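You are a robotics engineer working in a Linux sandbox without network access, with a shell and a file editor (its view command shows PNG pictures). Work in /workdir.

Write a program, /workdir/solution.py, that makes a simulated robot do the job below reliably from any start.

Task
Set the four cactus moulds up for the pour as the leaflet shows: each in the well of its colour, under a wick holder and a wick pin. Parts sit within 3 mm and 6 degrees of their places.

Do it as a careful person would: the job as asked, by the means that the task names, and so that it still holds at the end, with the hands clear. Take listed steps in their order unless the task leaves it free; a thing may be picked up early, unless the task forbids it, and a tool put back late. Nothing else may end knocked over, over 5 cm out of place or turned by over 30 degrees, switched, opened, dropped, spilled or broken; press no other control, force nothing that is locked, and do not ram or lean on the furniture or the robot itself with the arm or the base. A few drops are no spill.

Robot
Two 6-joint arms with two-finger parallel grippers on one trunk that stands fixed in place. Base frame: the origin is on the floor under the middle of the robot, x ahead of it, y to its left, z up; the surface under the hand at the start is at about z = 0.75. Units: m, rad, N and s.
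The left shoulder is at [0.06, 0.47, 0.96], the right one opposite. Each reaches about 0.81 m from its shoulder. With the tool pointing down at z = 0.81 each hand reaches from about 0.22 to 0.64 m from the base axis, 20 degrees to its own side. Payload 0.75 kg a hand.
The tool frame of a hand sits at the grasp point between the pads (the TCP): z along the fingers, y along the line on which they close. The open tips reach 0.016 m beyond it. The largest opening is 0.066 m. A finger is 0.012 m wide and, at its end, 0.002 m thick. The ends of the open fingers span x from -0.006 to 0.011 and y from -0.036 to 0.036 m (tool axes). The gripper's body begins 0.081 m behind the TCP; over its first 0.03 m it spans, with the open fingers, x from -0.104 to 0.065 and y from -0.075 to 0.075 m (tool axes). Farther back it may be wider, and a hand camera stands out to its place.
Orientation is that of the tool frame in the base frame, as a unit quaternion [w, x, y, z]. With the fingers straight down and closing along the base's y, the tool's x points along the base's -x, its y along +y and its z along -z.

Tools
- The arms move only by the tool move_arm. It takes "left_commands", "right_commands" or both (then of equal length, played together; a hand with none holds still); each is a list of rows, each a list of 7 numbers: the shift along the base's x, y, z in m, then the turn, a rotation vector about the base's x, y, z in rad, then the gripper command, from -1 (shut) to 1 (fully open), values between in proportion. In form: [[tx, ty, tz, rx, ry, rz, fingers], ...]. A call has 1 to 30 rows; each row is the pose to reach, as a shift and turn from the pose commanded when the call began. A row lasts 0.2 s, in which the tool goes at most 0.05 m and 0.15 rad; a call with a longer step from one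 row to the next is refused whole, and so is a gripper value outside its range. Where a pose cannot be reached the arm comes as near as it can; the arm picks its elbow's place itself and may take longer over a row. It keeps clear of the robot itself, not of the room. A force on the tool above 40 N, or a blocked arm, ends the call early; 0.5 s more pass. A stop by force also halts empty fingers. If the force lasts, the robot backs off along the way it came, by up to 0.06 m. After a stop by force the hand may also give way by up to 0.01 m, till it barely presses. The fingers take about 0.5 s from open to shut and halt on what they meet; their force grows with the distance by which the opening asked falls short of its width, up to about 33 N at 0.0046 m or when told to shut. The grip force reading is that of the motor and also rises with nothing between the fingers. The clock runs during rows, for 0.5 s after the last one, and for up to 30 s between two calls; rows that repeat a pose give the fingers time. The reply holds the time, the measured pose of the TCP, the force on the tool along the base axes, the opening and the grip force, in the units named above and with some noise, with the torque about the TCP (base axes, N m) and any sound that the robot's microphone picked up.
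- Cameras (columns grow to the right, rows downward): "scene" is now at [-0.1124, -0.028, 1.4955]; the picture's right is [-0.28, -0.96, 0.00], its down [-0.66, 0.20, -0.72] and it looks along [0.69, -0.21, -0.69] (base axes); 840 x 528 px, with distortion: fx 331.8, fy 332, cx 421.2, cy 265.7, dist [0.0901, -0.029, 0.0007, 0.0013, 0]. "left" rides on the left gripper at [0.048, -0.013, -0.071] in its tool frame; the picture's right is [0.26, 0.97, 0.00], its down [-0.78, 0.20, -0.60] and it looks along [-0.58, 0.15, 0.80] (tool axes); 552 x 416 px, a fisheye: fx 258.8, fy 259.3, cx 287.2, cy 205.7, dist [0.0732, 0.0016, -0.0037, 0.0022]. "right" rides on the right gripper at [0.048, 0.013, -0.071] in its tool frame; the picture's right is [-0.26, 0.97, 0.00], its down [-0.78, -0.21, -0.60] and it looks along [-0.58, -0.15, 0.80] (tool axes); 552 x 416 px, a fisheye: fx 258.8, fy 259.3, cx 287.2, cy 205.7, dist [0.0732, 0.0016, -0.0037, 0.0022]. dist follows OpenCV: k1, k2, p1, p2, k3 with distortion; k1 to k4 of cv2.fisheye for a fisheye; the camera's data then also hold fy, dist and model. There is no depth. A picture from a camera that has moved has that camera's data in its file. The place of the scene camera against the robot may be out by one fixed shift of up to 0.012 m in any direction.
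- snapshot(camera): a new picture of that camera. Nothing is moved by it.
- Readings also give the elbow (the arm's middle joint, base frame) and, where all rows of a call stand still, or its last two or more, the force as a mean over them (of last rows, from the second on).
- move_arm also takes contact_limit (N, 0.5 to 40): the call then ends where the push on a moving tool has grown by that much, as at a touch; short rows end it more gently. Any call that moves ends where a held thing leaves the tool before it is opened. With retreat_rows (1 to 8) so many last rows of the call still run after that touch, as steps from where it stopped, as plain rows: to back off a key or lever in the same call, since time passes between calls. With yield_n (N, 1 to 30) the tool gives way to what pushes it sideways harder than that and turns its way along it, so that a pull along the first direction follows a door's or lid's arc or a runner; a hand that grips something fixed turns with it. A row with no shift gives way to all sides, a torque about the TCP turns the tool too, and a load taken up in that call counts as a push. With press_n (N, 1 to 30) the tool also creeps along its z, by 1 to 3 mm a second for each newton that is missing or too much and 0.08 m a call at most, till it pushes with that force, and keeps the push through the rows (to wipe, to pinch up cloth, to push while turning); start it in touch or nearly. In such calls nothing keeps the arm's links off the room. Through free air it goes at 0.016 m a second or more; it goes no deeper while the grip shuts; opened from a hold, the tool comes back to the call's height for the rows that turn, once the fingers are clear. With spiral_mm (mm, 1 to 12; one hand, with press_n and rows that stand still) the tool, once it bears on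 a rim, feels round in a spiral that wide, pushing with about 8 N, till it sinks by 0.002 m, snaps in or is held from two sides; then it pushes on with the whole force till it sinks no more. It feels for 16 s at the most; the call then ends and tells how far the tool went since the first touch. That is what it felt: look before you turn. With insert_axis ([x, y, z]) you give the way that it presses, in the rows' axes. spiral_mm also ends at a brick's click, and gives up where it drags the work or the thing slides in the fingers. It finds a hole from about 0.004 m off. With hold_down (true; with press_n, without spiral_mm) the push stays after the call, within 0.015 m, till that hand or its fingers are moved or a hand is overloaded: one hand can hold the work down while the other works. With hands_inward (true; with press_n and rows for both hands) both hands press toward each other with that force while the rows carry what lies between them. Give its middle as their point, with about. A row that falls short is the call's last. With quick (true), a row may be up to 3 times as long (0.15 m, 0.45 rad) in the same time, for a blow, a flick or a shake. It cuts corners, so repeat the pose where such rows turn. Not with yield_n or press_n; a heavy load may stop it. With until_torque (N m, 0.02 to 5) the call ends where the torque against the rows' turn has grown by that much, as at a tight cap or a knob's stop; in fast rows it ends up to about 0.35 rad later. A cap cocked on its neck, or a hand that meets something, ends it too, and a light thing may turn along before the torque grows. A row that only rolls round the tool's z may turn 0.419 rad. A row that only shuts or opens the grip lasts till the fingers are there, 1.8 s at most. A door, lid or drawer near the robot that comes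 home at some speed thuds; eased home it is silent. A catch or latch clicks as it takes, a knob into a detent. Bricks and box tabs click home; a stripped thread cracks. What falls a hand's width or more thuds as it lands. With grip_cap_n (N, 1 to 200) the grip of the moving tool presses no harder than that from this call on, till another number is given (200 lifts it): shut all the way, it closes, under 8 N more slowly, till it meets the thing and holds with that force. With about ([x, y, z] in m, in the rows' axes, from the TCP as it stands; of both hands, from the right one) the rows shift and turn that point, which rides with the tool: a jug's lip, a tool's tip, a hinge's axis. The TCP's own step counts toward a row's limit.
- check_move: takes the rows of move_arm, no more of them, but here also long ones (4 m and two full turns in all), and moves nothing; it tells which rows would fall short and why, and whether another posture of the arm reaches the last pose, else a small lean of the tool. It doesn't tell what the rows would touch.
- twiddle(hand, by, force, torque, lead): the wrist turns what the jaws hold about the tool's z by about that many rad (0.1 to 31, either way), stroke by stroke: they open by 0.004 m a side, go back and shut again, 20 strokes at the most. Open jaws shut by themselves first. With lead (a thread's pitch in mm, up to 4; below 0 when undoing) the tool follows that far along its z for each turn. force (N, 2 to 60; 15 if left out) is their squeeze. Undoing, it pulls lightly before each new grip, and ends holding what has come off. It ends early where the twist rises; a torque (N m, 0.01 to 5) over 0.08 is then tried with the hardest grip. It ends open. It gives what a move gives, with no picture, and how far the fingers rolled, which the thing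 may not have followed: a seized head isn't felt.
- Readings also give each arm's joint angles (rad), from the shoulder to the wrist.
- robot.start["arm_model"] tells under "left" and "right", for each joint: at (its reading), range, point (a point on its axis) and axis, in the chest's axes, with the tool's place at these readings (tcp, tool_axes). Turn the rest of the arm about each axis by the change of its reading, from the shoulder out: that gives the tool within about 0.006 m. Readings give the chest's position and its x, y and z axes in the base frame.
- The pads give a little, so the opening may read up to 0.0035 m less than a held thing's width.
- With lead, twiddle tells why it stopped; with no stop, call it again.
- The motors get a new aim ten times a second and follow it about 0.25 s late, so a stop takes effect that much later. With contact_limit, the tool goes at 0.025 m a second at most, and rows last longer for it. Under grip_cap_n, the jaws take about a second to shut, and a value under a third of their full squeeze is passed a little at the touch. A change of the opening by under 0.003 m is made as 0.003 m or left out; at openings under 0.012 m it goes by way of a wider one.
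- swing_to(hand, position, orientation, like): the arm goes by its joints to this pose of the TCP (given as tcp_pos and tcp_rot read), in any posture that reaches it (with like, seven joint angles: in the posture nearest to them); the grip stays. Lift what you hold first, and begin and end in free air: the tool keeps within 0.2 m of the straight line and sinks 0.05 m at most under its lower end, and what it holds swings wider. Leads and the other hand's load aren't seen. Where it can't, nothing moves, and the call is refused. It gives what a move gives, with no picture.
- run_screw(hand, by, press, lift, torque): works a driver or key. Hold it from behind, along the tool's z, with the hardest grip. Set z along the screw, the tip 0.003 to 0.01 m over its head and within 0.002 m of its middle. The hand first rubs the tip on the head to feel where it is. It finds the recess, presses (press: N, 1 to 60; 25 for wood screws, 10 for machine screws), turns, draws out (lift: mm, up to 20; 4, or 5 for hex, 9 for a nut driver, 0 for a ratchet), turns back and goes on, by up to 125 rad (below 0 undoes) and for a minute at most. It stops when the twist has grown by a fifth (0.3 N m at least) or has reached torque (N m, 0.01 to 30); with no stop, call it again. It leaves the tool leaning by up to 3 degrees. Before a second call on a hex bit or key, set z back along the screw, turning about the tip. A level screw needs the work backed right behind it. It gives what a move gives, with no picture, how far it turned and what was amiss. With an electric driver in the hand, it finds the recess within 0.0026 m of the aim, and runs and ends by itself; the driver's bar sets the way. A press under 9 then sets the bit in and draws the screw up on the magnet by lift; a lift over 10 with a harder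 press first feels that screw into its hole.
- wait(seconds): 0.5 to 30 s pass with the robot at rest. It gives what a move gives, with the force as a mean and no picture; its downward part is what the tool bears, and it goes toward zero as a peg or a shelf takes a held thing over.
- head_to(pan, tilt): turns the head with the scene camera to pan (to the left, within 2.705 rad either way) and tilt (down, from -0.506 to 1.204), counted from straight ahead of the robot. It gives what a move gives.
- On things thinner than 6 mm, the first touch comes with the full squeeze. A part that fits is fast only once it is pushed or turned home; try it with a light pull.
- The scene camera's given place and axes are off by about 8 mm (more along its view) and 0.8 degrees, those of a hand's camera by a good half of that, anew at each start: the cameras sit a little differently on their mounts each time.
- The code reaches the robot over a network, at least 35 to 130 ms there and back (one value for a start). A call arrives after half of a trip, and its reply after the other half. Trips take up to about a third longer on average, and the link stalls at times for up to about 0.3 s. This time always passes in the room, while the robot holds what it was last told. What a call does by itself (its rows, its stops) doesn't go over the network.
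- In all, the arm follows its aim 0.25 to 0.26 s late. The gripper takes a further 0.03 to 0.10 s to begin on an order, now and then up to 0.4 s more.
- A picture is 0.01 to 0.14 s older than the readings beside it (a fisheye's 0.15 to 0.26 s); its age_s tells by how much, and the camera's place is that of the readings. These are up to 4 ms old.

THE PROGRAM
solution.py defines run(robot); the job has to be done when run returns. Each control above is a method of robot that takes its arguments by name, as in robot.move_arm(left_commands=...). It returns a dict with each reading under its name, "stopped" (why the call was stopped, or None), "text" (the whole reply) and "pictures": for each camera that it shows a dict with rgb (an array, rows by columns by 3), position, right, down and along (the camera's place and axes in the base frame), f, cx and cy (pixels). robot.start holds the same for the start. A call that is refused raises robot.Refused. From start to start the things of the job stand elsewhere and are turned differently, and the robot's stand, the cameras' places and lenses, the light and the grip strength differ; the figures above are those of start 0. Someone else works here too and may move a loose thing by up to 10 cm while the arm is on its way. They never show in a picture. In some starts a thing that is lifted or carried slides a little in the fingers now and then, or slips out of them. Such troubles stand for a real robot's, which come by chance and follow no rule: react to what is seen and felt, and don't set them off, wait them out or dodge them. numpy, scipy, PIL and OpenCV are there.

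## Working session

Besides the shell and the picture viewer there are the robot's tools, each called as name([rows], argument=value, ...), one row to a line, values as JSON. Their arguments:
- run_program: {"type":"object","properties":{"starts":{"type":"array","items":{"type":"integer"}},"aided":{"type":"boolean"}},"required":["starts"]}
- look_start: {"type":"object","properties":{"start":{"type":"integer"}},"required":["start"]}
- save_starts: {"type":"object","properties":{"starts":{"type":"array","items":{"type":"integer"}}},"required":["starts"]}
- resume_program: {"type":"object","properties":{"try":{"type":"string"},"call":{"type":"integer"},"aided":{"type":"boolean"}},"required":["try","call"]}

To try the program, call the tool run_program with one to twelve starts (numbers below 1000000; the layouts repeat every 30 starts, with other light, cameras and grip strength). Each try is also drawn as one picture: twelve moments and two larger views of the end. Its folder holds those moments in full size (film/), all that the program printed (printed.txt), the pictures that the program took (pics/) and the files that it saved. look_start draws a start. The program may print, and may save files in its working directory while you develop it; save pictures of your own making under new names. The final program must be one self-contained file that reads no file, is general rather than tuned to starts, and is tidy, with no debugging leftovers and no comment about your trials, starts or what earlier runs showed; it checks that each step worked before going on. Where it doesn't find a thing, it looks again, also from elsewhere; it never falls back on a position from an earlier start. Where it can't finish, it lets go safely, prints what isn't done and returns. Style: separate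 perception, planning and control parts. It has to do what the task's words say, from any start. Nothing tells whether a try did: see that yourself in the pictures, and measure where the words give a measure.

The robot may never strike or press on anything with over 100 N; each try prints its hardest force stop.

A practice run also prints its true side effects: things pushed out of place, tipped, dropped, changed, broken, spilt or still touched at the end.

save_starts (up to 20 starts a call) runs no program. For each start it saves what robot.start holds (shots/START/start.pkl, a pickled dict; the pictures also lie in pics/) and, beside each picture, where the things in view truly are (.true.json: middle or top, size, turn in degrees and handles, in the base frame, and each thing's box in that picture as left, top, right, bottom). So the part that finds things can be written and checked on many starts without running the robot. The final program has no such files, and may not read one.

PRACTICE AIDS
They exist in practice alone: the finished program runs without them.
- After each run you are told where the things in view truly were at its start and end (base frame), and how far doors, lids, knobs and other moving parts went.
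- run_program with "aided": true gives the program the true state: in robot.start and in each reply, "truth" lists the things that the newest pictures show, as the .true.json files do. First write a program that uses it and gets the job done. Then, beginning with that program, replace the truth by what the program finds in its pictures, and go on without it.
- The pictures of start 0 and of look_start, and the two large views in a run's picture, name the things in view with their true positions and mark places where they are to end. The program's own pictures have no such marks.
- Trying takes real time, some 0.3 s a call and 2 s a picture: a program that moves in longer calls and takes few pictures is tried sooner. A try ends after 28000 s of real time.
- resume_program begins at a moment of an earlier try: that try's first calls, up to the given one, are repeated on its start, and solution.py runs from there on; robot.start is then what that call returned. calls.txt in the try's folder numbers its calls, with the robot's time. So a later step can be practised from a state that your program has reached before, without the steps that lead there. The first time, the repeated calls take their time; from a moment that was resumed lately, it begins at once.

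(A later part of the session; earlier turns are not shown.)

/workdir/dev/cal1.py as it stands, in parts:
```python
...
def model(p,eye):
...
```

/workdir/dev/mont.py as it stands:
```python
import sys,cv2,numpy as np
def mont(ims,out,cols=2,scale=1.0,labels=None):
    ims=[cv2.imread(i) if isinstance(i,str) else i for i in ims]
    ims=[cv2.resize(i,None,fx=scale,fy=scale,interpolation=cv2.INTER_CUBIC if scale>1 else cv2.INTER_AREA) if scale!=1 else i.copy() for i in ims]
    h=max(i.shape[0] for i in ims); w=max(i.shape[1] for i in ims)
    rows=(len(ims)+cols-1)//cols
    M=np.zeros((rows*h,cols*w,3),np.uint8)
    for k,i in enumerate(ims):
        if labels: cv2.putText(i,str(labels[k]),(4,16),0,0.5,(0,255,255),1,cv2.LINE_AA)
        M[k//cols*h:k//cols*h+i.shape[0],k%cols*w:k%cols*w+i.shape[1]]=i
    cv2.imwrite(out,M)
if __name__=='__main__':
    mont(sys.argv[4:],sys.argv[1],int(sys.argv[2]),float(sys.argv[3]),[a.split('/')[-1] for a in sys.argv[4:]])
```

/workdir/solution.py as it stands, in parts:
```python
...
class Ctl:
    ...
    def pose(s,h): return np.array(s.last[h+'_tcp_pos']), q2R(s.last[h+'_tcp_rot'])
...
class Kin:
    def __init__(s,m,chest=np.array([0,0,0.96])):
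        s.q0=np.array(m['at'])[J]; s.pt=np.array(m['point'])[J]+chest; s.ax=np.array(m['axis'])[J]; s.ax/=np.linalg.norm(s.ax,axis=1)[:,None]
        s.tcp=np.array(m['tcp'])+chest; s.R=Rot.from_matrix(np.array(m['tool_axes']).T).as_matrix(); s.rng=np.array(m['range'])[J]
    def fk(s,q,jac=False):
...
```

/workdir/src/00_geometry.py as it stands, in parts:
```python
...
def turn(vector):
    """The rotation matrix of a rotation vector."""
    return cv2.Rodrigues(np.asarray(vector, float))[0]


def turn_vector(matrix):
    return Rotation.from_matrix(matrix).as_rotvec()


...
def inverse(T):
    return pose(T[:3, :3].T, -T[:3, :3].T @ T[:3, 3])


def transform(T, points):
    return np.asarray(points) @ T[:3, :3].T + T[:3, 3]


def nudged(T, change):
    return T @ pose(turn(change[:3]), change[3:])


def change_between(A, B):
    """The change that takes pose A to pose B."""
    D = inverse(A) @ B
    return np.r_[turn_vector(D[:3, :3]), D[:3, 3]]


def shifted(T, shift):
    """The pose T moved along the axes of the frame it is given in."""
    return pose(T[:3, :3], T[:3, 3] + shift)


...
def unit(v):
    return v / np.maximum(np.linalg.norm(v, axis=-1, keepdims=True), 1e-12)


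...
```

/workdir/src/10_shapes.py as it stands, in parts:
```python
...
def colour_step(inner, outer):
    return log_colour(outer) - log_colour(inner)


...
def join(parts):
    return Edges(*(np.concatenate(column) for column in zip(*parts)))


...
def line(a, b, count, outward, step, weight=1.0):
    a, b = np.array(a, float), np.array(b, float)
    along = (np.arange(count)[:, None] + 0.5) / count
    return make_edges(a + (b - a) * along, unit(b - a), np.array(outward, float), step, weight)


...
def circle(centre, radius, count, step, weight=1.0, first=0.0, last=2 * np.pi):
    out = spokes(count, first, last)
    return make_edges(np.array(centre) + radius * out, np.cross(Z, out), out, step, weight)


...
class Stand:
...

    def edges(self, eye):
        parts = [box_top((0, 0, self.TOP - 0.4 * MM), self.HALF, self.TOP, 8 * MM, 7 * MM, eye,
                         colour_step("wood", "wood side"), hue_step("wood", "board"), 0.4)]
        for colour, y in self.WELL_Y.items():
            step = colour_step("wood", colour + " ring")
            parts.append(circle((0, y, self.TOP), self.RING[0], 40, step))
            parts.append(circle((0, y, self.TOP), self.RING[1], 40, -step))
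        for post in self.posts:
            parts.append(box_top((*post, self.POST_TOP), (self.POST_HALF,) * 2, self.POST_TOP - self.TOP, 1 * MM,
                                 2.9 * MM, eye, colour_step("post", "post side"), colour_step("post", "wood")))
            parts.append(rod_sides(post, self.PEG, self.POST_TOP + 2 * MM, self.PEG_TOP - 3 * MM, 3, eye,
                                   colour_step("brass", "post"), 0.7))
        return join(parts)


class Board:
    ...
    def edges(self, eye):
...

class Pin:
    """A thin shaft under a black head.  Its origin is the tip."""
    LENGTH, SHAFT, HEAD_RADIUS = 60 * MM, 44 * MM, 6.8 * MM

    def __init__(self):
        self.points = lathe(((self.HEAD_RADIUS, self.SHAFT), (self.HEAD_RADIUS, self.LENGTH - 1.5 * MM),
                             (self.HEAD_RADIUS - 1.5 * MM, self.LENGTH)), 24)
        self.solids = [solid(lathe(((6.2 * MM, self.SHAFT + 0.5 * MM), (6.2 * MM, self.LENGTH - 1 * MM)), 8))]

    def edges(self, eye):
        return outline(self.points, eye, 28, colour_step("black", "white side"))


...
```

View /workdir/v/a.png

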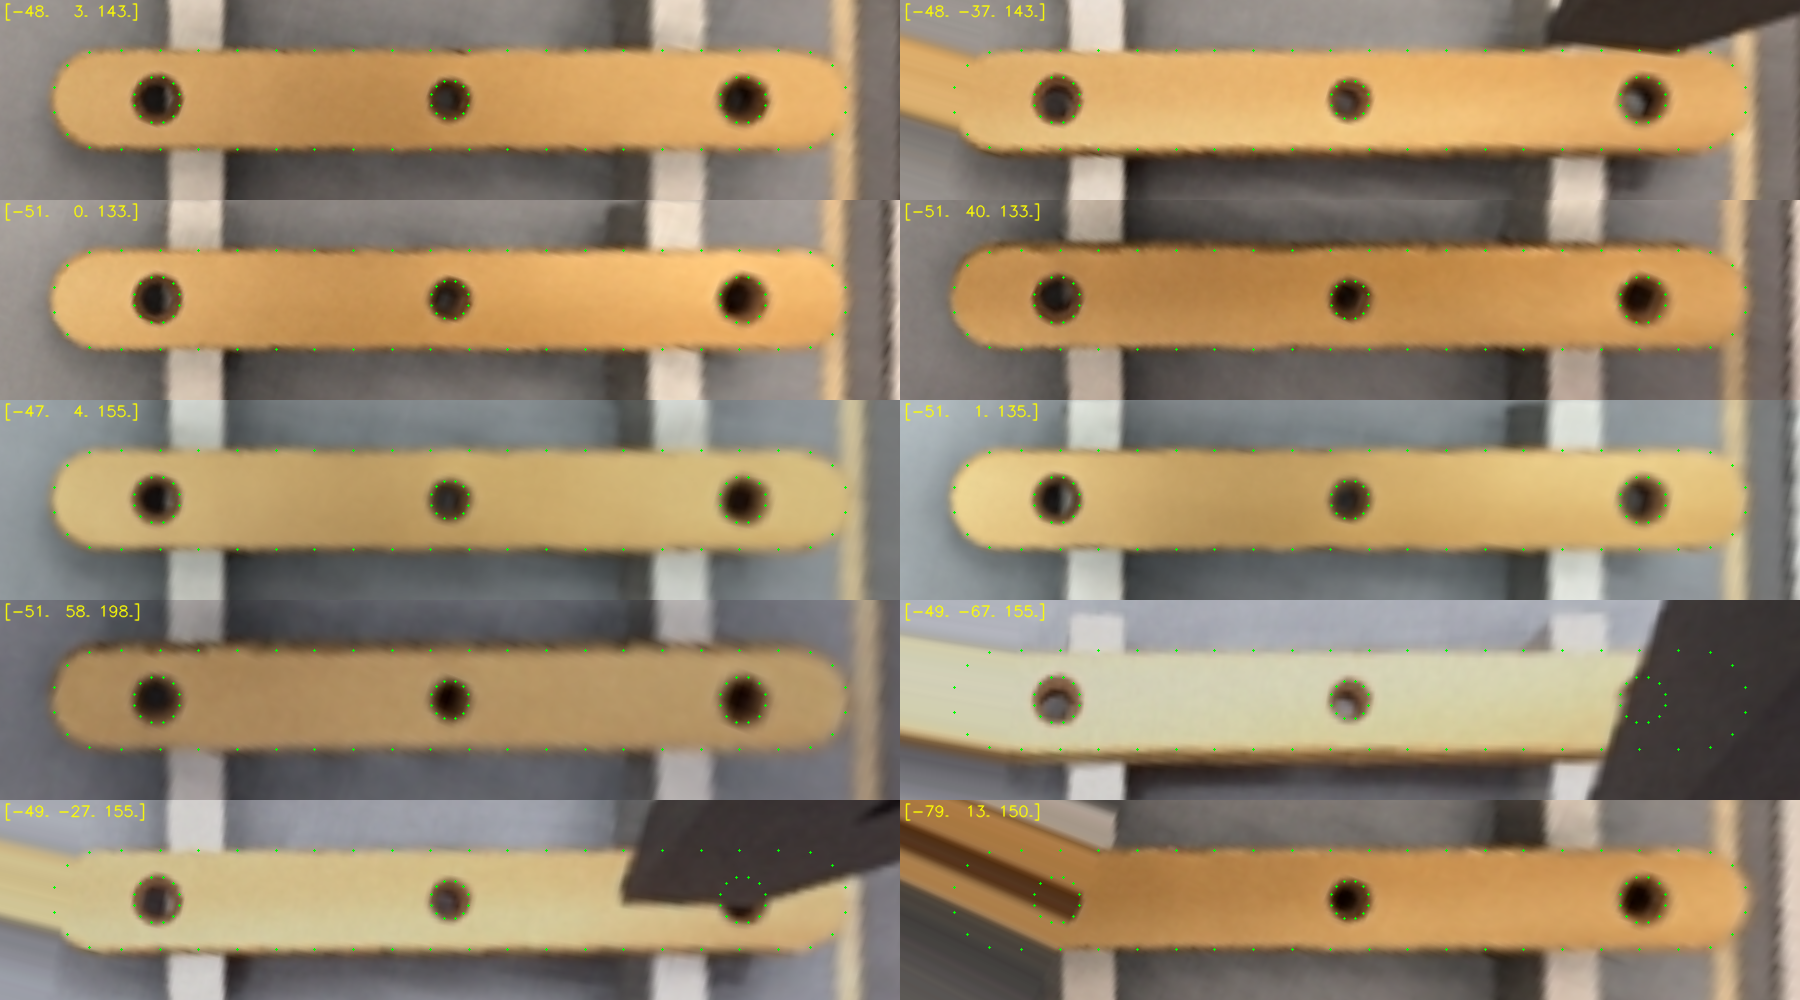

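```bash
cd /workdir; python3 - <<'E'
s=open('src/10_shapes.py').read()
a=s.index('    def edges(self, eye):\n        top, straight'); b=s.index('class Pin:')
s=s[:a]+'''    def edges(self, eye):
        top, straight = self.HEIGHT, self.HALF_LENGTH - self.HALF_WIDTH
        rim = []
        for side in (-1, 1):
            y, first = side * self.HALF_WIDTH, -side * np.pi / 2
            rim.append(line((-straight, y, top), (straight, y, top), 18, side * Y, 0, 0.6))
            rim.append(circle((side * straight, 0, top), self.HALF_WIDTH, 6, 0, 0.6, first, first + np.pi))
        rim = join(rim)
        side_shows = np.sum(unit(eye - rim.point) * rim.outward, 1) > 0.1
        rim = rim._replace(step=np.where(side_shows[:, None], [-0.5, -0.5, -0.4], [-0.4, -0.28, 0.0]))
        return join([rim] + [circle((x, 0, top), radius, 12, colour_step("hole", "holder"), 1.3) for x, radius in self.HOLES])


'''+s[b:]
open('src/10_shapes.py','w').write(s)
E
cat > src/40_kinematics.py <<'E'

# ============================================================================ planning

class Kinematics:
    """One arm's chain of six joints, from the robot's own model of it."""
    USED = [0, 1, 3, 4, 5, 6]           # the third of the seven joint readings is a dummy

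    def __init__(self, model, chest):
        self.home, self.limits = np.array(model["at"])[self.USED], np.array(model["range"])[self.USED]
        self.points = transform(chest, np.array(model["point"])[self.USED])
        self.axes = unit(np.array(model["axis"])[self.USED]) @ chest[:3, :3].T
        self.tool = chest @ pose(Rotation.from_matrix(np.array(model["tool_axes"]).T).as_matrix(), model["tcp"])
        self.shoulder, elbow, wrist = self.points[[1, 2, 4]]
        self.span = np.linalg.norm(elbow - self.shoulder) + np.linalg.norm(wrist - elbow)
        self.wrist = transform(inverse(self.tool), wrist)

    def forward(self, joints):
        """The tool's pose, and how it changes with each joint."""
        T, points, axes = np.eye(4), np.empty((6, 3)), np.empty((6, 3))
        for k in range(6):
            points[k], axes[k] = T[:3, :3] @ self.points[k] + T[:3, 3], T[:3, :3] @ self.axes[k]
            R = turn(self.axes[k] * (joints[k] - self.home[k]))
            T = T @ pose(R, self.points[k] - R @ self.points[k])
        T = T @ self.tool
        return T, np.vstack([(axes @ T[:3, :3]).T, (np.cross(axes, T[:3, 3] - points) @ T[:3, :3]).T])

    def solve(self, target, near):
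        """The joints near these that give the target pose, or None."""
        joints = np.array(near, float)
        for _ in range(25):
            T, jacobian = self.forward(joints)
            error = change_between(T, target)
            if np.abs(error).max() < 2e-6:
                return joints
            step = np.linalg.solve(jacobian.T @ jacobian + 1e-7 * np.eye(6), jacobian.T @ error)
            joints += step * min(1, 0.3 / np.abs(step).max())
        return None
E
cat > dev/exp_ctl.py <<'E'
import pickle
class Drive:
    def __init__(s,robot,side):
        s.robot,s.side=robot,side; st=robot.start
        s.kin=Kinematics(st['arm_model'][side],pose(np.array(st['chest axes']).T,st['chest position']))
        s.state=np.array([[0,19,8,0,-2,1],[3,14,10,1.5,5,3]]).T*1e-3
        s.cov=np.array([np.diag([a,b])**2 for a,b in zip([2,8,8,2,4,2],[1,4,4,1,2,1])])*1e-6
        s.take(st); s.grip=1.; s.log=[]
    def take(s,r):
        w,x,y,z=r[s.side+'_tcp_rot']; s.read=pose(Rotation.from_quat([x,y,z,w]).as_matrix(),r[s.side+'_tcp_pos'])
        s.raw=np.array(r[s.side+'_joint angles'])[Kinematics.USED]; s.joints=s.kin.solve(s.read,s.raw); s.reply=r
    def swing(s,T):
        x,y,z,w=Rotation.from_matrix(T[:3,:3]).as_quat()
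        s.take(s.robot.swing_to(hand=s.side,position=T[:3,3].tolist(),orientation=[w,x,y,z])); s.aim=T
    def send(s,cmds):
        T=[s.kin.forward(c)[0] for c in cmds]
        for i in range(0,len(T),30):
            rows=[[*(t[:3,3]-s.aim[:3,3]),*turn_vector(t[:3,:3]@s.aim[:3,:3].T),s.grip] for t in T[i:i+30]]
            s.take(s.robot.move_arm(**{s.side+'_commands':np.array(rows).tolist()})); s.aim=T[i:i+30][-1]
    def go(s,target,tag,hold=3,relax=True,rows=2):
        q0=s.joints; q1=s.kin.solve(target,q0); ch=change_between(s.read,target)
        n=int(np.ceil(max(np.linalg.norm(ch[:3])/0.06,np.linalg.norm(ch[3:])/0.02)))+rows-1
        u=np.sin(np.arange(1,n+1)/n*np.pi/2) if n<6 else (1-np.cos(np.arange(1,n+1)/n*np.pi))/2
        Q=[q0]
        for a in u: Q.append(s.kin.solve(nudged(s.read,ch*a),Q[-1]))
        Q=np.array(Q); b,d=s.state.T
        sig=np.clip(np.diff(Q,axis=0)/np.diff(np.r_[0,u])[:,None]/0.3e-3,-1,1)
        C=list(Q[1:]-b+d*sig); drive=C[-1]; C+=[drive]*hold
        if relax: C+=[q1-b]
        s.send(C)
        z=s.joints-drive
        for j in range(6):
            s.cov[j][0,0]+=(0.03*np.linalg.norm(q1-q0)*[.3,1,1,.3,.5,.3][j])**2+(0.2e-3)**2; s.cov[j][1,1]+=(0.1e-3)**2
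            if abs(sig[-1][j])==1:
                H=np.array([1,-sig[-1][j]]); Kk=s.cov[j]@H/(H@s.cov[j]@H+(1.2e-3)**2)
                s.state[j]+=Kk*(z[j]-H@s.state[j]); s.cov[j]-=np.outer(Kk,H@s.cov[j])
        s.log.append(dict(tag=tag,q0=q0,q1=q1,q=s.joints,raw=s.raw,C=np.array(C),sig=sig[-1],state=s.state.copy(),target=target,read=s.read,t=s.reply['t'],force=s.reply[s.side+'_force'],stopped=s.reply['stopped']))
    def snap(s):
        p=s.robot.snapshot(camera=s.side)['pictures'][s.side]; s.log[-1]['pic']=dict(p)
DOWN=np.diag([-1.,1,-1])
def run(robot):
    S=[np.array(t['centre']) for t in robot.start['truth'] if t['name']=='mould stand'][0]
    rng=np.random.default_rng(0)
    l=Drive(robot,'left'); l.swing(pose(DOWN,[0.33,0.42,1.0]))
    a=Drive(robot,'right'); a.swing(pose(DOWN,[S[0]-0.03,S[1]-0.15,0.95]))
    for k,(y,tilt) in enumerate([(-0.12,0),(-0.04,10),(0.04,25)]):
        T=pose(turn(Y*-tilt*DEG)@DOWN,[S[0],S[1]+y,0.87])
        a.go(shifted(T,Z*0.03),'far'); a.go(T,'down30'); a.go(T,'fix'); a.go(T,'fix')
        for i in range(8):
            U=shifted(T,np.r_[rng.normal(0,1.5e-3,2),0.012]); a.go(U,'up')
            U=shifted(U,np.r_[rng.normal(0,1e-3,2),-0.010]); a.go(U,'down10')
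            if k==0: a.snap()
            for _ in range(2):
                a.go(U,'fix')
            U=shifted(U,np.r_[rng.normal(0,.7e-3,2),0]); a.go(U,'side')
            if k==0: a.snap()
            a.go(U,'fix')
            U=shifted(a.read,[0,0,-0.004]); a.go(U,'down4')
        r=robot.wait(seconds=5); q=a.joints; a.take(r); print('creep',((a.joints-q)*1e3).round(1))
    pickle.dump(dict(log=a.log,S=S,model=robot.start['arm_model']),open('log.pkl','wb'))
E
cat src/00*.py src/40*.py dev/exp_ctl.py > solution.py
```

```text
(no output)
```

run_program(starts=[0,3], aided=true)

```text
start 0: the program ran to its end; ended at 347 s after 201 calls; force stops 0; side effects: none; picture: runs/007_start0/film.png
truly, at the start (base frame, m): pink cactus mould middle [0.415, 0.235, 0.779], turned -90.0 degrees; three-hole wick holder middle [0.415, -0.28, 0.773], turned -90.0 degrees; wick pin middle [0.285, -0.24, 0.792], turned -90.0 degrees; blue cactus mould middle [0.315, 0.235, 0.779], turned -90.0 degrees; three-hole wick holder middle [0.415, -0.32, 0.773], turned -90.0 degrees; wick pin middle [0.285, -0.29, 0.792], turned -90.0 degrees; yellow cactus mould middle [0.415, 0.147, 0.779], turned -90.0 degrees; three-hole wick holder middle [0.415, -0.36, 0.773], turned -90.0 degrees; wick pin middle [0.285, -0.34, 0.792], turned -90.0 degrees; purple cactus mould middle [0.315, 0.147, 0.779], turned -90.0 degrees; three-hole wick holder middle [0.415, -0.4, 0.773], turned -90.0 degrees; wick pin middle [0.285, -0.39, 0.792], turned -90.0 degrees; cactus mould board middle [0.355, -0.07, 0.778], turned -90.0 degrees; mould stand middle [0.415, -0.07, 0.789], turned -90.0 degrees; seven-cup succulent mould middle [0.561, -0.113, 0.836], turned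 -80.0 degrees; kitchen scale tare button middle [0.539, 0.02, 0.769], slid to -0.0 (shut 0.0, open 0.002)
truly, at the end (base frame, m): pink cactus mould middle [0.415, 0.235, 0.779], turned -90.0 degrees; three-hole wick holder middle [0.415, -0.28, 0.773], turned -90.0 degrees; wick pin middle [0.285, -0.24, 0.792], turned -90.0 degrees; blue cactus mould middle [0.315, 0.235, 0.779], turned -90.0 degrees; three-hole wick holder middle [0.415, -0.32, 0.773], turned -90.0 degrees; wick pin middle [0.285, -0.29, 0.792], turned -90.0 degrees; yellow cactus mould middle [0.415, 0.147, 0.779], turned -90.0 degrees; three-hole wick holder middle [0.415, -0.36, 0.773], turned -90.0 degrees; wick pin middle [0.285, -0.34, 0.792], turned -90.0 degrees; purple cactus mould middle [0.315, 0.147, 0.779], turned -90.0 degrees; three-hole wick holder middle [0.415, -0.4, 0.773], turned -90.0 degrees; wick pin middle [0.285, -0.39, 0.792], turned -90.0 degrees; mould stand middle [0.415, -0.07, 0.789], turned -90.0 degrees; cactus mould board middle [0.355, -0.07, 0.778], turned -90.0 degrees; kitchen scale tare button middle [0.539, 0.02, 0.769], slid to -0.0 (shut 0.0, open 0.002); seven-cup succulent mould middle [0.561, -0.113, 0.836], turned -80.0 degrees
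truly, parts that move: kitchen scale tare button slides from 0 (shut) to 2 (open) mm: -0 at the start, -0 to -0 on the way, -0 at the end; tool case lid turns from 0 (shut) to 100 (open) degrees: -0 at the start, -0 to -0 on the way, -0 at the end
creep [-0.8  1.  -2.8  2.1 -2.2 -1.8]
creep [-1.1 -0.6 -0.7  3.1 -2.1 -4.4]
creep [-0.2 -0.3 -0.8  0.3  1.  -0.7]

start 3: the program ran to its end; ended at 343 s after 201 calls; force stops 0; side effects: none; picture: runs/007_start3/film.png
truly, at the start (base frame, m): pink cactus mould middle [0.415, 0.185, 0.779], turned -90.0 degrees; three-hole wick holder middle [0.415, -0.33, 0.773], turned -90.0 degrees; wick pin middle [0.285, -0.29, 0.792], turned -90.0 degrees; blue cactus mould middle [0.315, 0.185, 0.779], turned -90.0 degrees; three-hole wick holder middle [0.415, -0.37, 0.773], turned -90.0 degrees; wick pin middle [0.285, -0.34, 0.792], turned -90.0 degrees; yellow cactus mould middle [0.415, 0.097, 0.779], turned -90.0 degrees; three-hole wick holder middle [0.415, -0.41, 0.773], turned -90.0 degrees; wick pin middle [0.285, -0.39, 0.792], turned -90.0 degrees; purple cactus mould middle [0.315, 0.097, 0.779], turned -90.0 degrees; three-hole wick holder middle [0.415, -0.45, 0.773], turned -90.0 degrees; wick pin middle [0.285, -0.44, 0.792], turned -90.0 degrees; mould stand middle [0.415, -0.12, 0.789], turned -90.0 degrees; cactus mould board middle [0.355, -0.12, 0.778], turned -90.0 degrees; seven-cup succulent mould middle [0.561, -0.163, 0.836], turned -80.0 degrees; kitchen scale tare button middle [0.539, -0.03, 0.769], slid to -0.0 (shut 0.0, open 0.002)
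truly, at the end (base frame, m): pink cactus mould middle [0.415, 0.185, 0.779], turned -90.0 degrees; three-hole wick holder middle [0.415, -0.33, 0.773], turned -90.0 degrees; wick pin middle [0.285, -0.29, 0.792], turned -90.0 degrees; blue cactus mould middle [0.315, 0.185, 0.779], turned -90.0 degrees; three-hole wick holder middle [0.415, -0.37, 0.773], turned -90.0 degrees; wick pin middle [0.285, -0.34, 0.792], turned -90.0 degrees; yellow cactus mould middle [0.415, 0.097, 0.779], turned -90.0 degrees; three-hole wick holder middle [0.415, -0.41, 0.773], turned -90.0 degrees; wick pin middle [0.285, -0.39, 0.792], turned -90.0 degrees; purple cactus mould middle [0.315, 0.097, 0.779], turned -90.0 degrees; three-hole wick holder middle [0.415, -0.45, 0.773], turned -90.0 degrees; wick pin middle [0.285, -0.44, 0.792], turned -90.0 degrees; mould stand middle [0.415, -0.12, 0.789], turned -90.0 degrees; cactus mould board middle [0.355, -0.12, 0.778], turned -90.0 degrees; kitchen scale tare button middle [0.539, -0.03, 0.769], slid to -0.0 (shut 0.0, open 0.002); seven-cup succulent mould middle [0.561, -0.163, 0.836], turned -80.0 degrees
truly, parts that move: kitchen scale tare button slides from 0 (shut) to 2 (open) mm: -0 at the start, -0 to -0 on the way, -0 at the end; tool case lid turns from 0 (shut) to 100 (open) degrees: -0 at the start, -0 to -0 on the way, -0 at the end
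creep [-0.  -0.7  1.9  0.  -1.2 -0. ]
creep [-0.3 -0.5 -0.4  1.7 -0.7 -1.2]
creep [-0.7 -0.7 -0.6  1.4 -1.  -1.6]
```

```bash
cd /workdir; cat > dev/ctl_an.py <<'E'
exec(open('/workdir/dev/lib.py').read())
np.set_printoptions(precision=1)
for r in sys.argv[1:]:
    L=pickle.load(open(f'runs/{r}/log.pkl','rb'))['log']
    for e in L[:34]:
        print('%-7s'%e['tag'],'err',(e['read'][:3,3]-e['target'][:3,3])*1e3,'want',(e['q1']-e['q0'])*1e3,'miss',(e['q']-e['q1'])*1e3,'b',e['state'][:,0]*1e3,'d',e['state'][:,1]*1e3)
    for tag in ('up','down10','fix','side','down4'):
        E=np.array([(e['read'][:3,3]-e['target'][:3,3])*1e3 for e in L if e['tag']==tag]); print(tag,np.sqrt((E**2).mean(0)).round(2),np.abs(E).max(0))
E
python3 dev/ctl_an.py 007_start0; python3 dev/ctl_an.py 007_start3 | tail -7
```

```text
far     err [0.7 0.4 0.4] want [   9.1  158.  -106.3    2.8  -84.2    8.2] miss [-0.8  3.  -6.2  1.3  4.9  0.7] b [-0.6 21.5  2.7  1.   2.   1.5] d [ 3.1 13.6  9.2  1.4  5.6  2.9]
down30  err [-2.1 -0.4  0.1] want [  0.8  38.2  47.9  -1.3 -87.7  -0.8] miss [ 3.3 -7.6 12.5 -2.8 -8.   0.5] b [ 1.2 14.9  9.8 -0.5 -3.6  1.8] d [ 2.9 13.7  4.1  0.7  5.3  3.1]
fix     err [-1.2 -1.9 -0.4] want [ -3.3   7.6 -12.5   2.8   8.   -0.5] miss [-1.2 -0.7  2.7 -1.1  6.4 -2.7] b [ 0.7 14.5 11.  -0.9 -0.4  1. ] d [ 2.6 13.7  5.2  0.9  2.6  2.7]
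fix     err [-0.1 -0.6 -0.7] want [ 1.2  0.7 -2.7  1.1 -6.4  2.7] miss [-0.8  1.4  0.3 -0.4  1.1 -2.6] b [ 0.5 15.  11.1 -1.  -0.1  0.2] d [ 2.7 13.7  5.3  0.9  2.8  3.3]
up      err [-0.6 -0.4 -0.7] want [  0.2 -18.6 -15.8   0.4  31.6   2. ] miss [ 0.3  0.5  1.7 -0.4  0.6 -1.6] b [ 0.5 15.3 12.  -1.1  0.1 -0.3] d [ 2.7 14.   5.4  1.   2.7  3.5]
down10  err [1.2 1.  0.2] want [ -0.9  15.5   8.4   0.4 -26.7   0.9] miss [-0.   2.6 -5.1  0.4 -0.3  5.8] b [ 0.5 16.4  9.4 -1.  -0.   1.1] d [ 2.7 13.4  6.5  1.   2.7  2.9]
fix     err [-0.1 -0.4  0.8] want [ 0.  -2.6  5.1 -0.4  0.3 -5.8] miss [ 0.  -3.2  2.4 -1.4 -0.8  0.6] b [ 0.5 15.3 10.1 -1.4 -0.   1.2] d [ 2.7 12.6  6.2  0.7  2.7  3. ]
fix     err [ 0.1 -0.1  0. ] want [-0.   3.2 -2.3  1.4  0.8 -0.6] miss [ 0.4  0.7 -1.2 -1.8  1.7  1.2] b [ 0.5 15.5  9.8 -1.7  0.5  1.5] d [ 2.7 12.5  6.   0.8  2.4  3.2]
side    err [0.5 0.8 0.2] want [ 0.5 -1.1  1.9  1.8 -2.  -0.2] miss [ 1.1 -0.1 -0.6 -1.  -3.7  1.6] b [ 0.8 15.5  9.6 -1.8 -0.4  1.5] d [ 2.5 12.5  6.   0.9  1.9  3.2]
fix     err [ 0.1 -0.1  0. ] want [-1.1  0.1  0.6  1.   3.7 -1.6] miss [-0.3  0.2 -0.4 -0.   0.2 -2.3] b [ 0.7 15.5  9.5 -1.8 -0.4  1.1] d [ 2.5 12.5  6.1  0.9  1.9  2.9]
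down4   err [-0.1  0.  -1.2] want [  0.    5.9   4.9   0.  -10.8  -0. ] miss [ 0.3  3.2 -1.  -0.4  0.6  0.5] b [ 0.7 16.3  9.3 -1.8 -0.2  1.1] d [ 2.5 12.   6.1  0.9  2.   2.9]
up      err [-0.7 -0.6 -1.8] want [  0.2 -17.8 -26.4   0.4  41.3   2. ] miss [-0.   1.5  4.1 -0.4 -2.8 -1.9] b [ 0.7 17.3 11.9 -1.9 -1.3  0.5] d [ 2.5 12.1  6.5  0.9  2.2  3.2]
down10  err [ 1.2 -0.1  1. ] want [ -1.2   8.8  15.6   0.4 -27.2   0.6] miss [-2.6 -1.  -1.9  2.1 -1.1  0.4] b [-0.1 16.7 10.9 -1.4 -1.7  0.6] d [ 2.2 12.2  6.6  0.8  2.1  3.1]
fix     err [ 0.1 -0.6  0.4] want [ 2.6  1.   1.9 -2.1  1.1 -0.4] miss [-1.6  1.4 -3.8  1.   6.8 -2. ] b [-0.5 17.2  9.6 -1.1  0.2  0.1] d [ 2.4 12.2  6.8  1.   1.5  2.9]
fix     err [ 0.4 -0.3  0.6] want [ 1.6 -1.4  3.8 -1.  -6.8  2. ] miss [-1.6  0.6 -3.3  1.4  4.2 -2.2] b [-0.9 17.4  8.6 -0.8  1.2 -0.3] d [ 2.6 12.2  7.   1.2  1.9  3.1]
side    err [1.2 0.8 0.7] want [ 2.2 -1.6  4.9 -1.4 -4.9  2.8] miss [-0.5 -0.1 -2.4  0.7 -3.1 -0.8] b [-1.  17.3  8.  -0.7  0.6 -0.4] d [ 2.6 12.2  7.1  1.2  1.7  3.1]
fix     err [-1.8  0.1 -0.9] want [ 0.5  0.1  2.4 -0.7  3.1  0.8] miss [ 3.   0.6  2.3 -0.7  2.7  7.3] b [-0.5 17.3  8.5 -0.8  1.1  0.7] d [ 2.4 12.2  7.   1.2  1.4  2.7]
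down4   err [-0.1 -0.3  0.8] want [ -0.    6.    4.8  -0.  -10.8   0. ] miss [-0.4 -2.   0.4  0.   1.6  1.6] b [-0.5 16.8  8.6 -0.8  1.4  0.7] d [ 2.4 12.4  7.   1.2  1.5  2.7]
up      err [ 0.7  1.  -0.3] want [  2.4 -30.1  -2.    0.7  26.4  -3.9] miss [ 0.6  0.6  0.1  0.7 -6.3  0.2] b [-0.4 17.1  8.7 -0.6 -0.6  0.8] d [ 2.4 12.5  7.   1.1  2.   2.7]
down10  err [0.9 0.7 0.9] want [ -0.1   9.7  19.9  -0.7 -23.9   0.2] miss [ 0.6  2.8 -8.  -1.7  6.5  3.3] b [-0.4 18.6  4.5 -1.1  1.5  0.8] d [ 2.4 12.3  7.5  1.   2.4  2.7]
fix     err [ 0.8  0.4 -0.3] want [-0.6 -2.8  8.   1.7 -6.5 -3.3] miss [ 0.6  1.2 -0.9 -2.8 -3.4  3.8] b [-0.2 19.   4.1 -1.7  0.7  1.8] d [ 2.5 12.4  7.6  1.2  2.3  3.1]
fix     err [-0.4 -0.3 -0.1] want [-0.6 -1.2  0.9  2.8  3.4 -3.8] miss [ 0.2  2.  -3.  -0.7  6.6  2.5] b [-0.1 19.6  3.3 -1.8  2.3  2.3] d [ 2.5 12.5  7.7  1.3  1.6  3.2]
side    err [-0.2  0.5 -1. ] want [-0.1 -3.3  5.1  0.7 -7.4 -2.4] miss [ 0.3 -0.4  4.5  2.1 -8.1 -6.7] b [-0.1 19.5  4.5 -1.4  0.6  1.1] d [ 2.5 12.5  7.6  1.1  1.1  2.8]
fix     err [ 0.4 -0.3 -0.5] want [-0.3  0.4 -4.5 -2.1  8.1  6.7] miss [-1.   2.8 -2.8 -0.4  2.8  3.2] b [-0.1 20.3  3.6 -1.5  1.2  1.8] d [ 2.5 12.2  7.2  1.1  0.9  2.5]
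down4   err [-1.2 -0.6  0.5] want [  0.    6.1   4.8   0.  -10.9  -0. ] miss [ 0.1 -3.7  4.4  1.4  0.9  1.4] b [-0.1 19.3  4.7 -1.5  1.4  1.8] d [ 2.5 12.4  6.9  1.1  0.9  2.5]
up      err [-1.2  0.  -1.8] want [ -2.   -0.8 -50.6  -1.1  47.   -7.5] miss [ 1.3  2.3  2.7  1.  -0.7 -3.1] b [ 0.3 19.3  6.8 -1.2  1.1  0.8] d [ 2.6 12.4  7.   1.2  1.   2.3]
down10  err [-1.9  0.2  1.7] want [  1.2  14.2   6.5  -1.  -25.1   5.6] miss [ 2.5 -4.   0.4  1.   8.   0. ] b [ 1.1 16.2  7.  -0.9  4.2  0.8] d [ 2.3 12.5  7.   1.2  1.5  2.3]
fix     err [ 0.9  0.4 -0.4] want [-2.5  4.  -0.4 -1.  -8.  -0. ] miss [-1.3  2.7 -3.   1.7 -0.9 -4.1] b [ 0.8 17.4  5.8 -0.5  3.9  0.8] d [ 2.2 12.5  6.7  1.3  1.5  2.3]
fix     err [ 0.8  0.4 -0.6] want [ 1.3 -2.7  3.  -1.7  0.9  4.1] miss [-0.6  1.8 -0.8  0.4 -3.8 -2.8] b [ 0.7 18.1  5.6 -0.4  2.9  0.1] d [ 2.3 12.7  6.8  1.3  1.8  2.5]
side    err [1.1 0.  0.1] want [ 1.7 -2.4  1.8 -0.4  3.4  3.8] miss [-1.7 -0.9  1.2  0.7 -5.9 -4. ] b [ 0.4 17.8  5.9 -0.3  1.7 -0.7] d [ 2.4 12.6  6.7  1.3  2.2  2.7]
fix     err [0.1 0.4 0.1] want [ 1.7  0.9 -1.2 -0.7  5.9  4. ] miss [-0.1  0.1 -0.5  1.7 -0.8 -2.8] b [ 0.3 17.8  5.8 -0.   1.5 -1.2] d [ 2.4 12.6  6.7  1.4  2.3  2.9]
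down4   err [-1.1 -0.7 -0.5] want [  0.    5.9   4.9   0.  -10.8  -0. ] miss [-0.2 -2.2  5.5  1.4 -1.8 -2.9] b [ 0.3 17.2  7.2 -0.   1.2 -1.2] d [ 2.4 12.7  6.3  1.4  2.1  2.9]
up      err [-0.3 -0.8 -1.4] want [ -6.8 -20.6 -18.7  -3.2  39.   -1.3] miss [-1.7  0.7  3.9  1.4 -3.1 -4.2] b [-0.1 17.7  9.6  0.3  0.1 -2.5] d [ 2.2 12.7  6.5  1.4  2.3  2.4]
down10  err [ 0.1 -0.8  1. ] want [  1.1  10.1  14.8  -1.3 -26.5   3.6] miss [-0.3 -3.   1.3 -3.1  1.4  9.1] b [-0.2 16.1 10.3 -0.5  0.6 -0.2] d [ 2.3 12.9  6.4  1.4  2.4  1.8]
up [0.8 0.8 1.2] [1.4 2.5 2.3]
down10 [0.8 0.8 1. ] [1.9 1.5 2.1]
fix [0.6 0.7 0.9] [1.8 1.9 3. ]
side [0.6 0.7 0.9] [1.2 1.4 2.7]
down4 [0.7 0.7 0.7] [1.6 1.7 1.4]
up      err [-0.3 -0.1 -0.7] want [ -6.8 -20.9 -17.3  -1.9  32.1  -5.8] miss [ 0.3  1.8 -0.3 -0.7  1.2 -1.4] b [ 1.  17.2  7.9 -2.  -0.3  0.5] d [ 2.4 12.4  6.1  1.4  3.8  2.6]
down10  err [-0.4  0.6  0.2] want [ -1.2  10.6  18.2   0.7 -31.6   0.5] miss [ 1.7 -0.4 -0.1  0.   0.5  3.7] b [ 1.5 16.9  7.9 -2.  -0.1  1.5] d [ 2.5 12.5  6.1  1.4  3.8  2.3]
up [0.9 0.6 0.9] [2.1 1.2 2.5]
down10 [0.7 0.6 0.7] [1.9 1.4 1.5]
fix [0.6 0.6 0.8] [1.9 1.9 2.5]
side [0.8 0.6 0.7] [1.8 1.2 1.5]
down4 [0.6 0.5 0.8] [1.1 1.  1.6]
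```

```bash
cd /workdir; cat > dev/ctl_an2.py <<'E'
exec(open('/workdir/dev/lib.py').read())
np.set_printoptions(precision=1)
L=pickle.load(open(f'runs/007_start0/log.pkl','rb'))['log']
print(np.std([e['raw']-e['q'] for e in L],0)*1e3)
for e in L[:30]:
    print('%-7s'%e['tag'],'raw',e['raw']*1e3,'ik-raw',(e['q']-e['raw'])*1e3,'drive',e['C'][-2]*1e3,'raw-drive',(e['raw']-e['C'][-2])*1e3)
E
python3 dev/ctl_an2.py; head -c 1500 runs/007_start0/calls.txt; python3 - <<'E'
import pickle
L=pickle.load(open('/workdir/runs/005_start0/log.pkl','rb'))
print(L[3]['text'])
E
```

```text
[0.7 0.8 1.3 1.  1.4 1.3]
far     raw [ 667.  410. 1539.    2. 1194.  667.] ik-raw [ 0.2  1.9 -1.6 -0.2  0.4  0.6] drive [ 671.   404.  1525.7    2.  1186.5  668.9] raw-drive [-4.   6.  13.3  0.   7.5 -1.9]
down30  raw [ 670.  442. 1597.   -2. 1100.  667.] ik-raw [ 1.3  0.5  0.8 -0.3 -1.2  0.4] drive [ 671.7  442.2 1591.9   -1.9 1099.1  662.4] raw-drive [-1.7 -0.2  5.1 -0.1  0.9  4.6]
fix     raw [ 667.  449. 1590.    0. 1110.  663.] ik-raw [-0.2  0.4 -2.  -0.6  3.2  1.2] drive [ 663.8  448.9 1571.5    1.6 1115.6  662. ] raw-drive [ 3.2  0.1 18.5 -1.6 -5.6  1. ]
fix     raw [ 667.  452. 1587.    0. 1107.  663.] ik-raw [ 0.3 -0.5 -1.3  0.1  0.9  1.3] drive [ 669.9  449.3 1569.1    2.3 1104.6  668.6] raw-drive [-2.9  2.7 17.9 -2.3  2.4 -5.6]
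up      raw [ 667.  433. 1573.    0. 1138.  663.] ik-raw [ 0.7  0.4 -1.5  0.1  2.1  1.7] drive [ 668.3  404.1 1553.4    2.4 1142.5  669.4] raw-drive [-1.3 28.9 19.6 -2.4 -4.5 -6.4]
down10  raw [ 667.  452. 1574.    0. 1114.  672.] ik-raw [-0.3 -0.5  0.8  0.9 -0.9 -0.6] drive [ 663.5  447.6 1573.4    2.5 1110.6  669.4] raw-drive [ 3.5  4.4  0.6 -2.5  3.4  2.6]
fix     raw [ 667.  447. 1581.   -2. 1114.  665.] ik-raw [-0.3 -1.3  1.3  1.1 -1.4  1.2] drive [ 666.4  419.1 1577.     0.5 1115.9  661.6] raw-drive [ 0.6 27.9  4.  -2.5 -1.9  3.4]
fix     raw [ 667.  449. 1580.    0. 1114.  665.] ik-raw [ 0.1  0.6 -1.3 -1.3  1.1  1.8] drive [ 666.1  446.2 1563.6    2.5 1116.1  661.3] raw-drive [ 0.9  2.8 16.4 -2.5 -2.1  3.7]
side    raw [ 668.  449. 1580.    0. 1110.  667.] ik-raw [ 0.8 -0.6 -0.  -0.5 -0.6  1.1] drive [ 669.8  420.5 1576.8    3.  1110.2  662.6] raw-drive [-1.8 28.5  3.2 -3.  -0.2  4.4]
fix     raw [ 667.  449. 1580.    0. 1114.  663.] ik-raw [ 0.4 -0.3  0.2  0.5 -0.8  1.2] drive [ 664.4  436.  1577.     3.2 1115.4  661.9] raw-drive [ 2.6 13.   3.  -3.2 -1.4  1.1]
down4   raw [ 667.  457. 1585.    0. 1103.  663.] ik-raw [ 0.7  0.9 -0.9  0.1 -0.   1.7] drive [ 666.6  451.7 1581.6    2.3 1100.9  663.1] raw-drive [ 0.4  5.3  3.4 -2.3  2.1 -0.1]
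up      raw [ 667.  442. 1562.    2. 1141.  663.] ik-raw [ 0.8 -0.4 -0.1 -1.9  0.5  1.8] drive [ 668.3  411.7 1542.3    3.2 1146.5  668.6] raw-drive [-1.3 30.3 19.7 -1.2 -5.5 -5.6]
down10  raw [ 665.  449. 1576.    2. 1114.  667.] ik-raw [-1.   0.3 -0.5  0.6 -0.7 -1.1] drive [ 663.4  445.2 1572.     3.4 1113.5  668.1] raw-drive [ 1.6  3.8  4.  -1.4  0.5 -1.1]
fix     raw [ 665.  450. 1576.    2. 1119.  663.] ik-raw [ 0.   1.7 -2.3 -0.5  2.1  0.5] drive [ 668.9  445.9 1573.2    1.1 1118.1  661.7] raw-drive [-3.9  4.1  2.8  0.9  0.9  1.3]
fix     raw [ 665.  450. 1576.    2. 1117.  663.] ik-raw [-0.   1.  -1.8 -0.1  1.6  0.3] drive [ 669.6  421.  1574.8    0.6 1112.7  668.2] raw-drive [-4.6 29.   1.2  1.4  4.3 -5.2]
side    raw [ 667.  450. 1576.    2. 1112.  665.] ik-raw [-0.3 -0.7  0.7 -0.8 -1.4  0.3] drive [ 670.7  419.8 1577.5    0.2 1110.6  669.5] raw-drive [-3.7 30.2 -1.5  1.8  1.4 -4.5]
fix     raw [ 670.  449. 1583.    0. 1115.  672.] ik-raw [ 0.2  1.  -1.6 -0.2  1.4  1.4] drive [ 670.8  436.3 1578.2   -0.  1114.8  669.7] raw-drive [-0.8 12.7  4.8  0.   0.2  2.3]
down4   raw [ 670.  454. 1588.    0. 1107.  674.] ik-raw [-0.2 -0.  -1.4 -0.2  0.2  1. ] drive [ 670.7  450.9 1584.7    0.6 1103.1  672.7] raw-drive [-0.7  3.1  3.3 -0.6  3.9  1.3]
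up      raw [ 672.  424. 1585.    2. 1129.  672.] ik-raw [ 0.8  0.5 -0.2 -0.8 -1.7 -0.6] drive [ 675.2  394.7 1569.1    2.5 1133.7  667.7] raw-drive [-3.2 29.3 15.9 -0.5 -4.7  4.3]
down10  raw [ 672.  436. 1597.   -2. 1110.  674.] ik-raw [ 1.3  0.9 -0.4  0.8 -0.2  0.9] drive [ 672.3  429.5 1603.     0.  1102.   672.6] raw-drive [-0.3  6.5 -6.  -2.   8.   1.4]
fix     raw [ 672.  436. 1604.   -2. 1101.  674.] ik-raw [ 1.3 -0.7 -0.2 -0.3 -1.1  1.4] drive [ 670.7  403.3 1607.8    2.5 1099.4  668.1] raw-drive [ 1.3 32.7 -3.8 -4.5  1.6  5.9]
fix     raw [ 672.  435. 1604.    0. 1108.  674.] ik-raw [ 0.9  1.2 -2.3 -0.2  2.   0.1] drive [ 670.4  402.8 1608.1    3.4 1105.   666.8] raw-drive [ 1.6 32.2 -4.1 -3.4  3.   7.2]
side    raw [ 672.  433. 1611.    3. 1096.  665.] ik-raw [ 1.1 -0.6  0.3 -0.4 -1.6 -0. ] drive [ 672.5  400.8 1611.2    3.6 1098.6  666.2] raw-drive [-0.5 32.2 -0.2 -0.6 -2.6 -1.2]
fix     raw [ 672.  435. 1607.    0. 1103.  674.] ik-raw [-0.1  0.6 -3.   0.2  2.3  0.9] drive [ 670.8  425.8 1594.8    0.8 1103.   673.5] raw-drive [ 1.2  9.2 12.2 -0.8  0.   0.5]
down4   raw [ 672.  436. 1614.    2. 1094.  675.] ik-raw [-0.1  2.  -0.8 -0.4  1.3  1.3] drive [ 672.   433.5 1612.5    1.7 1092.3  673.1] raw-drive [-0.   2.5  1.5  0.3  1.7  1.9]
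up      raw [ 670.  438. 1569.    2. 1140.  667.] ik-raw [ 1.2  1.5 -3.7 -0.5  1.7 -1.3] drive [ 667.5  422.8 1551.     0.9 1141.9  664.5] raw-drive [ 2.5 15.2 18.   1.1 -1.9  2.5]
down10  raw [ 675.  449. 1574.    2. 1122.  672.] ik-raw [-0.1  0.7 -1.8 -0.5  2.6 -0.7] drive [ 674.7  446.9 1572.1    0.5 1114.6  672.8] raw-drive [ 0.3  2.1  1.9  1.5  7.4 -0.8]
fix     raw [ 672.  457. 1569.    2. 1115.  667.] ik-raw [-0.9 -0.6 -0.2  0.2  0.8  0.2] drive [ 669.   450.  1557.9    0.2 1110.9  670.3] raw-drive [ 3.   7.  11.1  1.8  4.1 -3.3]
fix     raw [ 672.  456. 1573.    2. 1112.  668.] ik-raw [-0.2 -0.5 -2.  -1.1  0.9  0.5] drive [ 673.8  423.8 1572.7   -0.3 1114.2  672.8] raw-drive [-1.8 32.2  0.3  2.3 -2.2 -4.8]
side    raw [ 672.  452. 1574.    2. 1112.  667.] ik-raw [-0.2  0.1  0.1 -0.8 -1.7  1.3] drive [ 675.1  422.3 1574.1   -0.4 1115.1  674.8] raw-drive [-3.1 29.7 -0.1  2.4 -3.1 -7.8]
1 1.3 s swing_to
2 3.1 s swing_to
3 5.3 s move_arm
4 7.3 s move_arm
5 9.2 s move_arm
6 11.1 s move_arm
7 12.9 s move_arm
8 14.7 s move_arm
9 14.7 s snapshot
10 16.5 s move_arm
11 18.3 s move_arm
12 20.1 s move_arm
13 20.1 s snapshot
14 21.9 s move_arm
15 23.7 s move_arm
16 25.5 s move_arm
17 27.3 s move_arm
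18 27.3 s snapshot
19 29.1 s move_arm
20 30.9 s move_arm
21 32.7 s move_arm
22 32.8 s snapshot
23 34.5 s move_arm
24 36.3 s move_arm
25 38.1 s move_arm
26 40.1 s move_arm
27 40.2 s snapshot
28 42.2 s move_arm
29 43.9 s move_arm
30 45.7 s move_arm
31 45.8 s snapshot
32 47.6 s move_arm
33 49.4 s move_arm
34 51.1 s move_arm
35 53.0 s move_arm
36 53.1 s snapshot
37 55.0 s move_arm
38 56.8 s move_arm
39 58.5 s move_arm
40 58.6 s snapshot
41 60.4 s move_arm
42 62.2 s move_arm
43 64.0 s move_arm
44 65.7 s move_arm
45 65.8 s snapshot
46 67.6 s move_arm
47 69.4 s move_arm
48 71.2 s move_arm
49 71.2 s snapshot
50 73.0 s move_arm
51 74.8 s move_arm
52 76.6 s move_arm
53 78.3 s move_arm
54 78.4 s snapshot
55 80.2 s move_arm
56 82.0 s move_arm
57 83.8 s move_arm
58 83.8 s snapshot
59 85.6 s move_arm
60 87.4 s move_arm
61 89.2 s move_arm
62 91.0 s move_arm
63 91.0 s snapshot
64 92.8 s move_arm
65 94.6 s move_arm
66 96.4 s move_arm
67 96.4 s snapshot
68 98.2 s move_arm
69 100.0 s move_arm
70 101.8 s move_arm
71 103.6 s move_arm
72 103.6 s snapshot
73 105.4 s move_arm
74 107.3 s move_arm
75 109.1 s move_arm
76 109.1 s snapshot
77 110.9 s move_arm
78 112.7 s move_arm
79 118.3 s wait
80 120t: 3.5
left_tcp_pos: [0.3271, 0.2979, 1.0985]
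left_tcp_rot: [-0.005, 0.0, 1.0, 0.003]
left_force: [0.0, -1.1, 0.7]
left_mean force: [0.68, -0.91, 0.55]
left_moment: [0.05, 0.03, 0.03]
left_gripper_width: 0.066
left_gripper_force: 0.2
left_joint angles: [0.571, -0.124, 0.0, 1.585, 0.002, 1.693, 0.571]
left_elbow: [0.0779, 0.458, 1.265]
right_tcp_pos: [0.4129, -0.1327, 0.874]
right_tcp_rot: [-0.012, 0.003, 1.0, -0.012]
right_force: [4.5, 3.1, -0.8]
right_mean force: [3.46, 3.24, -0.69]
right_moment: [-0.07, 0.1, 0.01]
right_gripper_width: 0.066
right_gripper_force: 0.1
right_joint angles: [0.763, 0.579, 0.0, 1.349, 0.0, 1.248, 0.768]
right_elbow: [0.2149, -0.3219, 1.1789]
chest position: [0.0, -0.0001, 0.9599]
chest axes: [[1.0, 0.0, 0.0], [0.0, 1.0, 0.0], [0.0, 0.0, 1.0]]
head pan, tilt: [-0.288, 0.761]
```

```bash
cd /workdir; cat runs/007_start0/pics/009_right.json | head -c 700; python3 - <<'E'
s=open('/workdir/dev/exp_ctl.py').read()
s=s[:s.index('def run(robot)')]+'''def run(robot):
    S=[np.array(t['centre']) for t in robot.start['truth'] if t['name']=='mould stand'][0]
    l=Drive(robot,'left'); l.swing(pose(DOWN,[0.33,0.42,1.0]))
    a=Drive(robot,'right'); a.swing(pose(DOWN,[S[0],S[1]-0.08,0.9]))
    c=a.kin.solve(a.aim,a.joints); log=[]
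    def step(j,d,tag,n=1):
        nonlocal c
        C=[c+np.eye(6)[j]*d*(i+1)/n for i in range(n)]; c=C[-1]; a.send(C)
        log.append(dict(tag=tag,j=j,d=d,c=c.copy(),q=a.joints,raw=a.raw,read=a.read,t=a.reply['t'],f=a.reply['right_force'],m=a.reply['right_moment'],elbow=a.reply['right_elbow']))
    for i in range(4): step(0,0,'still')
    for j,pre in ((0,8),(1,34),(2,26),(4,14),(3,6),(5,8)):
        for sg in (1,-1):
            step(j,sg*pre*1e-3,'pre',5)
            for i in range(12): step(j,sg*1e-3,'1')
            for i in range(4): step(j,sg*4e-3,'4')
            for i in range(3): step(j,sg*4e-3,'4slow',6)
        step(j,pre*0.4e-3,'centre',5)
    pickle.dump(dict(log=log,S=S,model=robot.start['arm_model']),open('log.pkl','wb'))
'''
open('/workdir/dev/exp_st.py','w').write(s)
E
cat src/00*.py src/40*.py dev/exp_st.py > solution.py
```

```text
cat: runs/007_start0/pics/009_right.json: No such file or directory
```

run_program(starts=[0], aided=true)

```text
start 0: the program ran to its end; ended at 248 s after 252 calls; force stops 0; side effects: none; picture: runs/008_start0/film.png
truly, at the start (base frame, m): pink cactus mould middle [0.415, 0.235, 0.779], turned -90.0 degrees; three-hole wick holder middle [0.415, -0.28, 0.773], turned -90.0 degrees; wick pin middle [0.285, -0.24, 0.792], turned -90.0 degrees; blue cactus mould middle [0.315, 0.235, 0.779], turned -90.0 degrees; three-hole wick holder middle [0.415, -0.32, 0.773], turned -90.0 degrees; wick pin middle [0.285, -0.29, 0.792], turned -90.0 degrees; yellow cactus mould middle [0.415, 0.147, 0.779], turned -90.0 degrees; three-hole wick holder middle [0.415, -0.36, 0.773], turned -90.0 degrees; wick pin middle [0.285, -0.34, 0.792], turned -90.0 degrees; purple cactus mould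 middle [0.315, 0.147, 0.779], turned -90.0 degrees; three-hole wick holder middle [0.415, -0.4, 0.773], turned -90.0 degrees; wick pin middle [0.285, -0.39, 0.792], turned -90.0 degrees; cactus mould board middle [0.355, -0.07, 0.778], turned -90.0 degrees; mould stand middle [0.415, -0.07, 0.789], turned -90.0 degrees; seven-cup succulent mould middle [0.561, -0.113, 0.836], turned -80.0 degrees; kitchen scale tare button middle [0.539, 0.02, 0.769], slid to -0.0 (shut 0.0, open 0.002)
truly, at the end (base frame, m): pink cactus mould middle [0.415, 0.235, 0.779], turned -90.0 degrees; three-hole wick holder middle [0.415, -0.28, 0.773], turned -90.0 degrees; wick pin middle [0.285, -0.24, 0.792], turned -90.0 degrees; blue cactus mould middle [0.315, 0.235, 0.779], turned -90.0 degrees; three-hole wick holder middle [0.415, -0.32, 0.773], turned -90.0 degrees; wick pin middle [0.285, -0.29, 0.792], turned -90.0 degrees; yellow cactus mould middle [0.415, 0.147, 0.779], turned -90.0 degrees; three-hole wick holder middle [0.415, -0.36, 0.773], turned -90.0 degrees; wick pin middle [0.285, -0.34, 0.792], turned -90.0 degrees; purple cactus mould middle [0.315, 0.147, 0.779], turned -90.0 degrees; three-hole wick holder middle [0.415, -0.4, 0.773], turned -90.0 degrees; wick pin middle [0.285, -0.39, 0.792], turned -90.0 degrees; mould stand middle [0.415, -0.07, 0.789], turned -90.0 degrees; cactus mould board middle [0.355, -0.07, 0.778], turned -90.0 degrees; seven-cup succulent mould middle [0.561, -0.113, 0.836], turned -80.0 degrees; tool case lid middle [0.623, -0.125, 0.815], turned to -0.0 degrees (shut 0.0, open 100.0)
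truly, parts that move: kitchen scale tare button slides from 0 (shut) to 2 (open) mm: -0 at the start, -0 to -0 on the way, -0 at the end; tool case lid turns from 0 (shut) to 100 (open) degrees: -0 at the start, -0 to -0 on the way, -0 at the end
```

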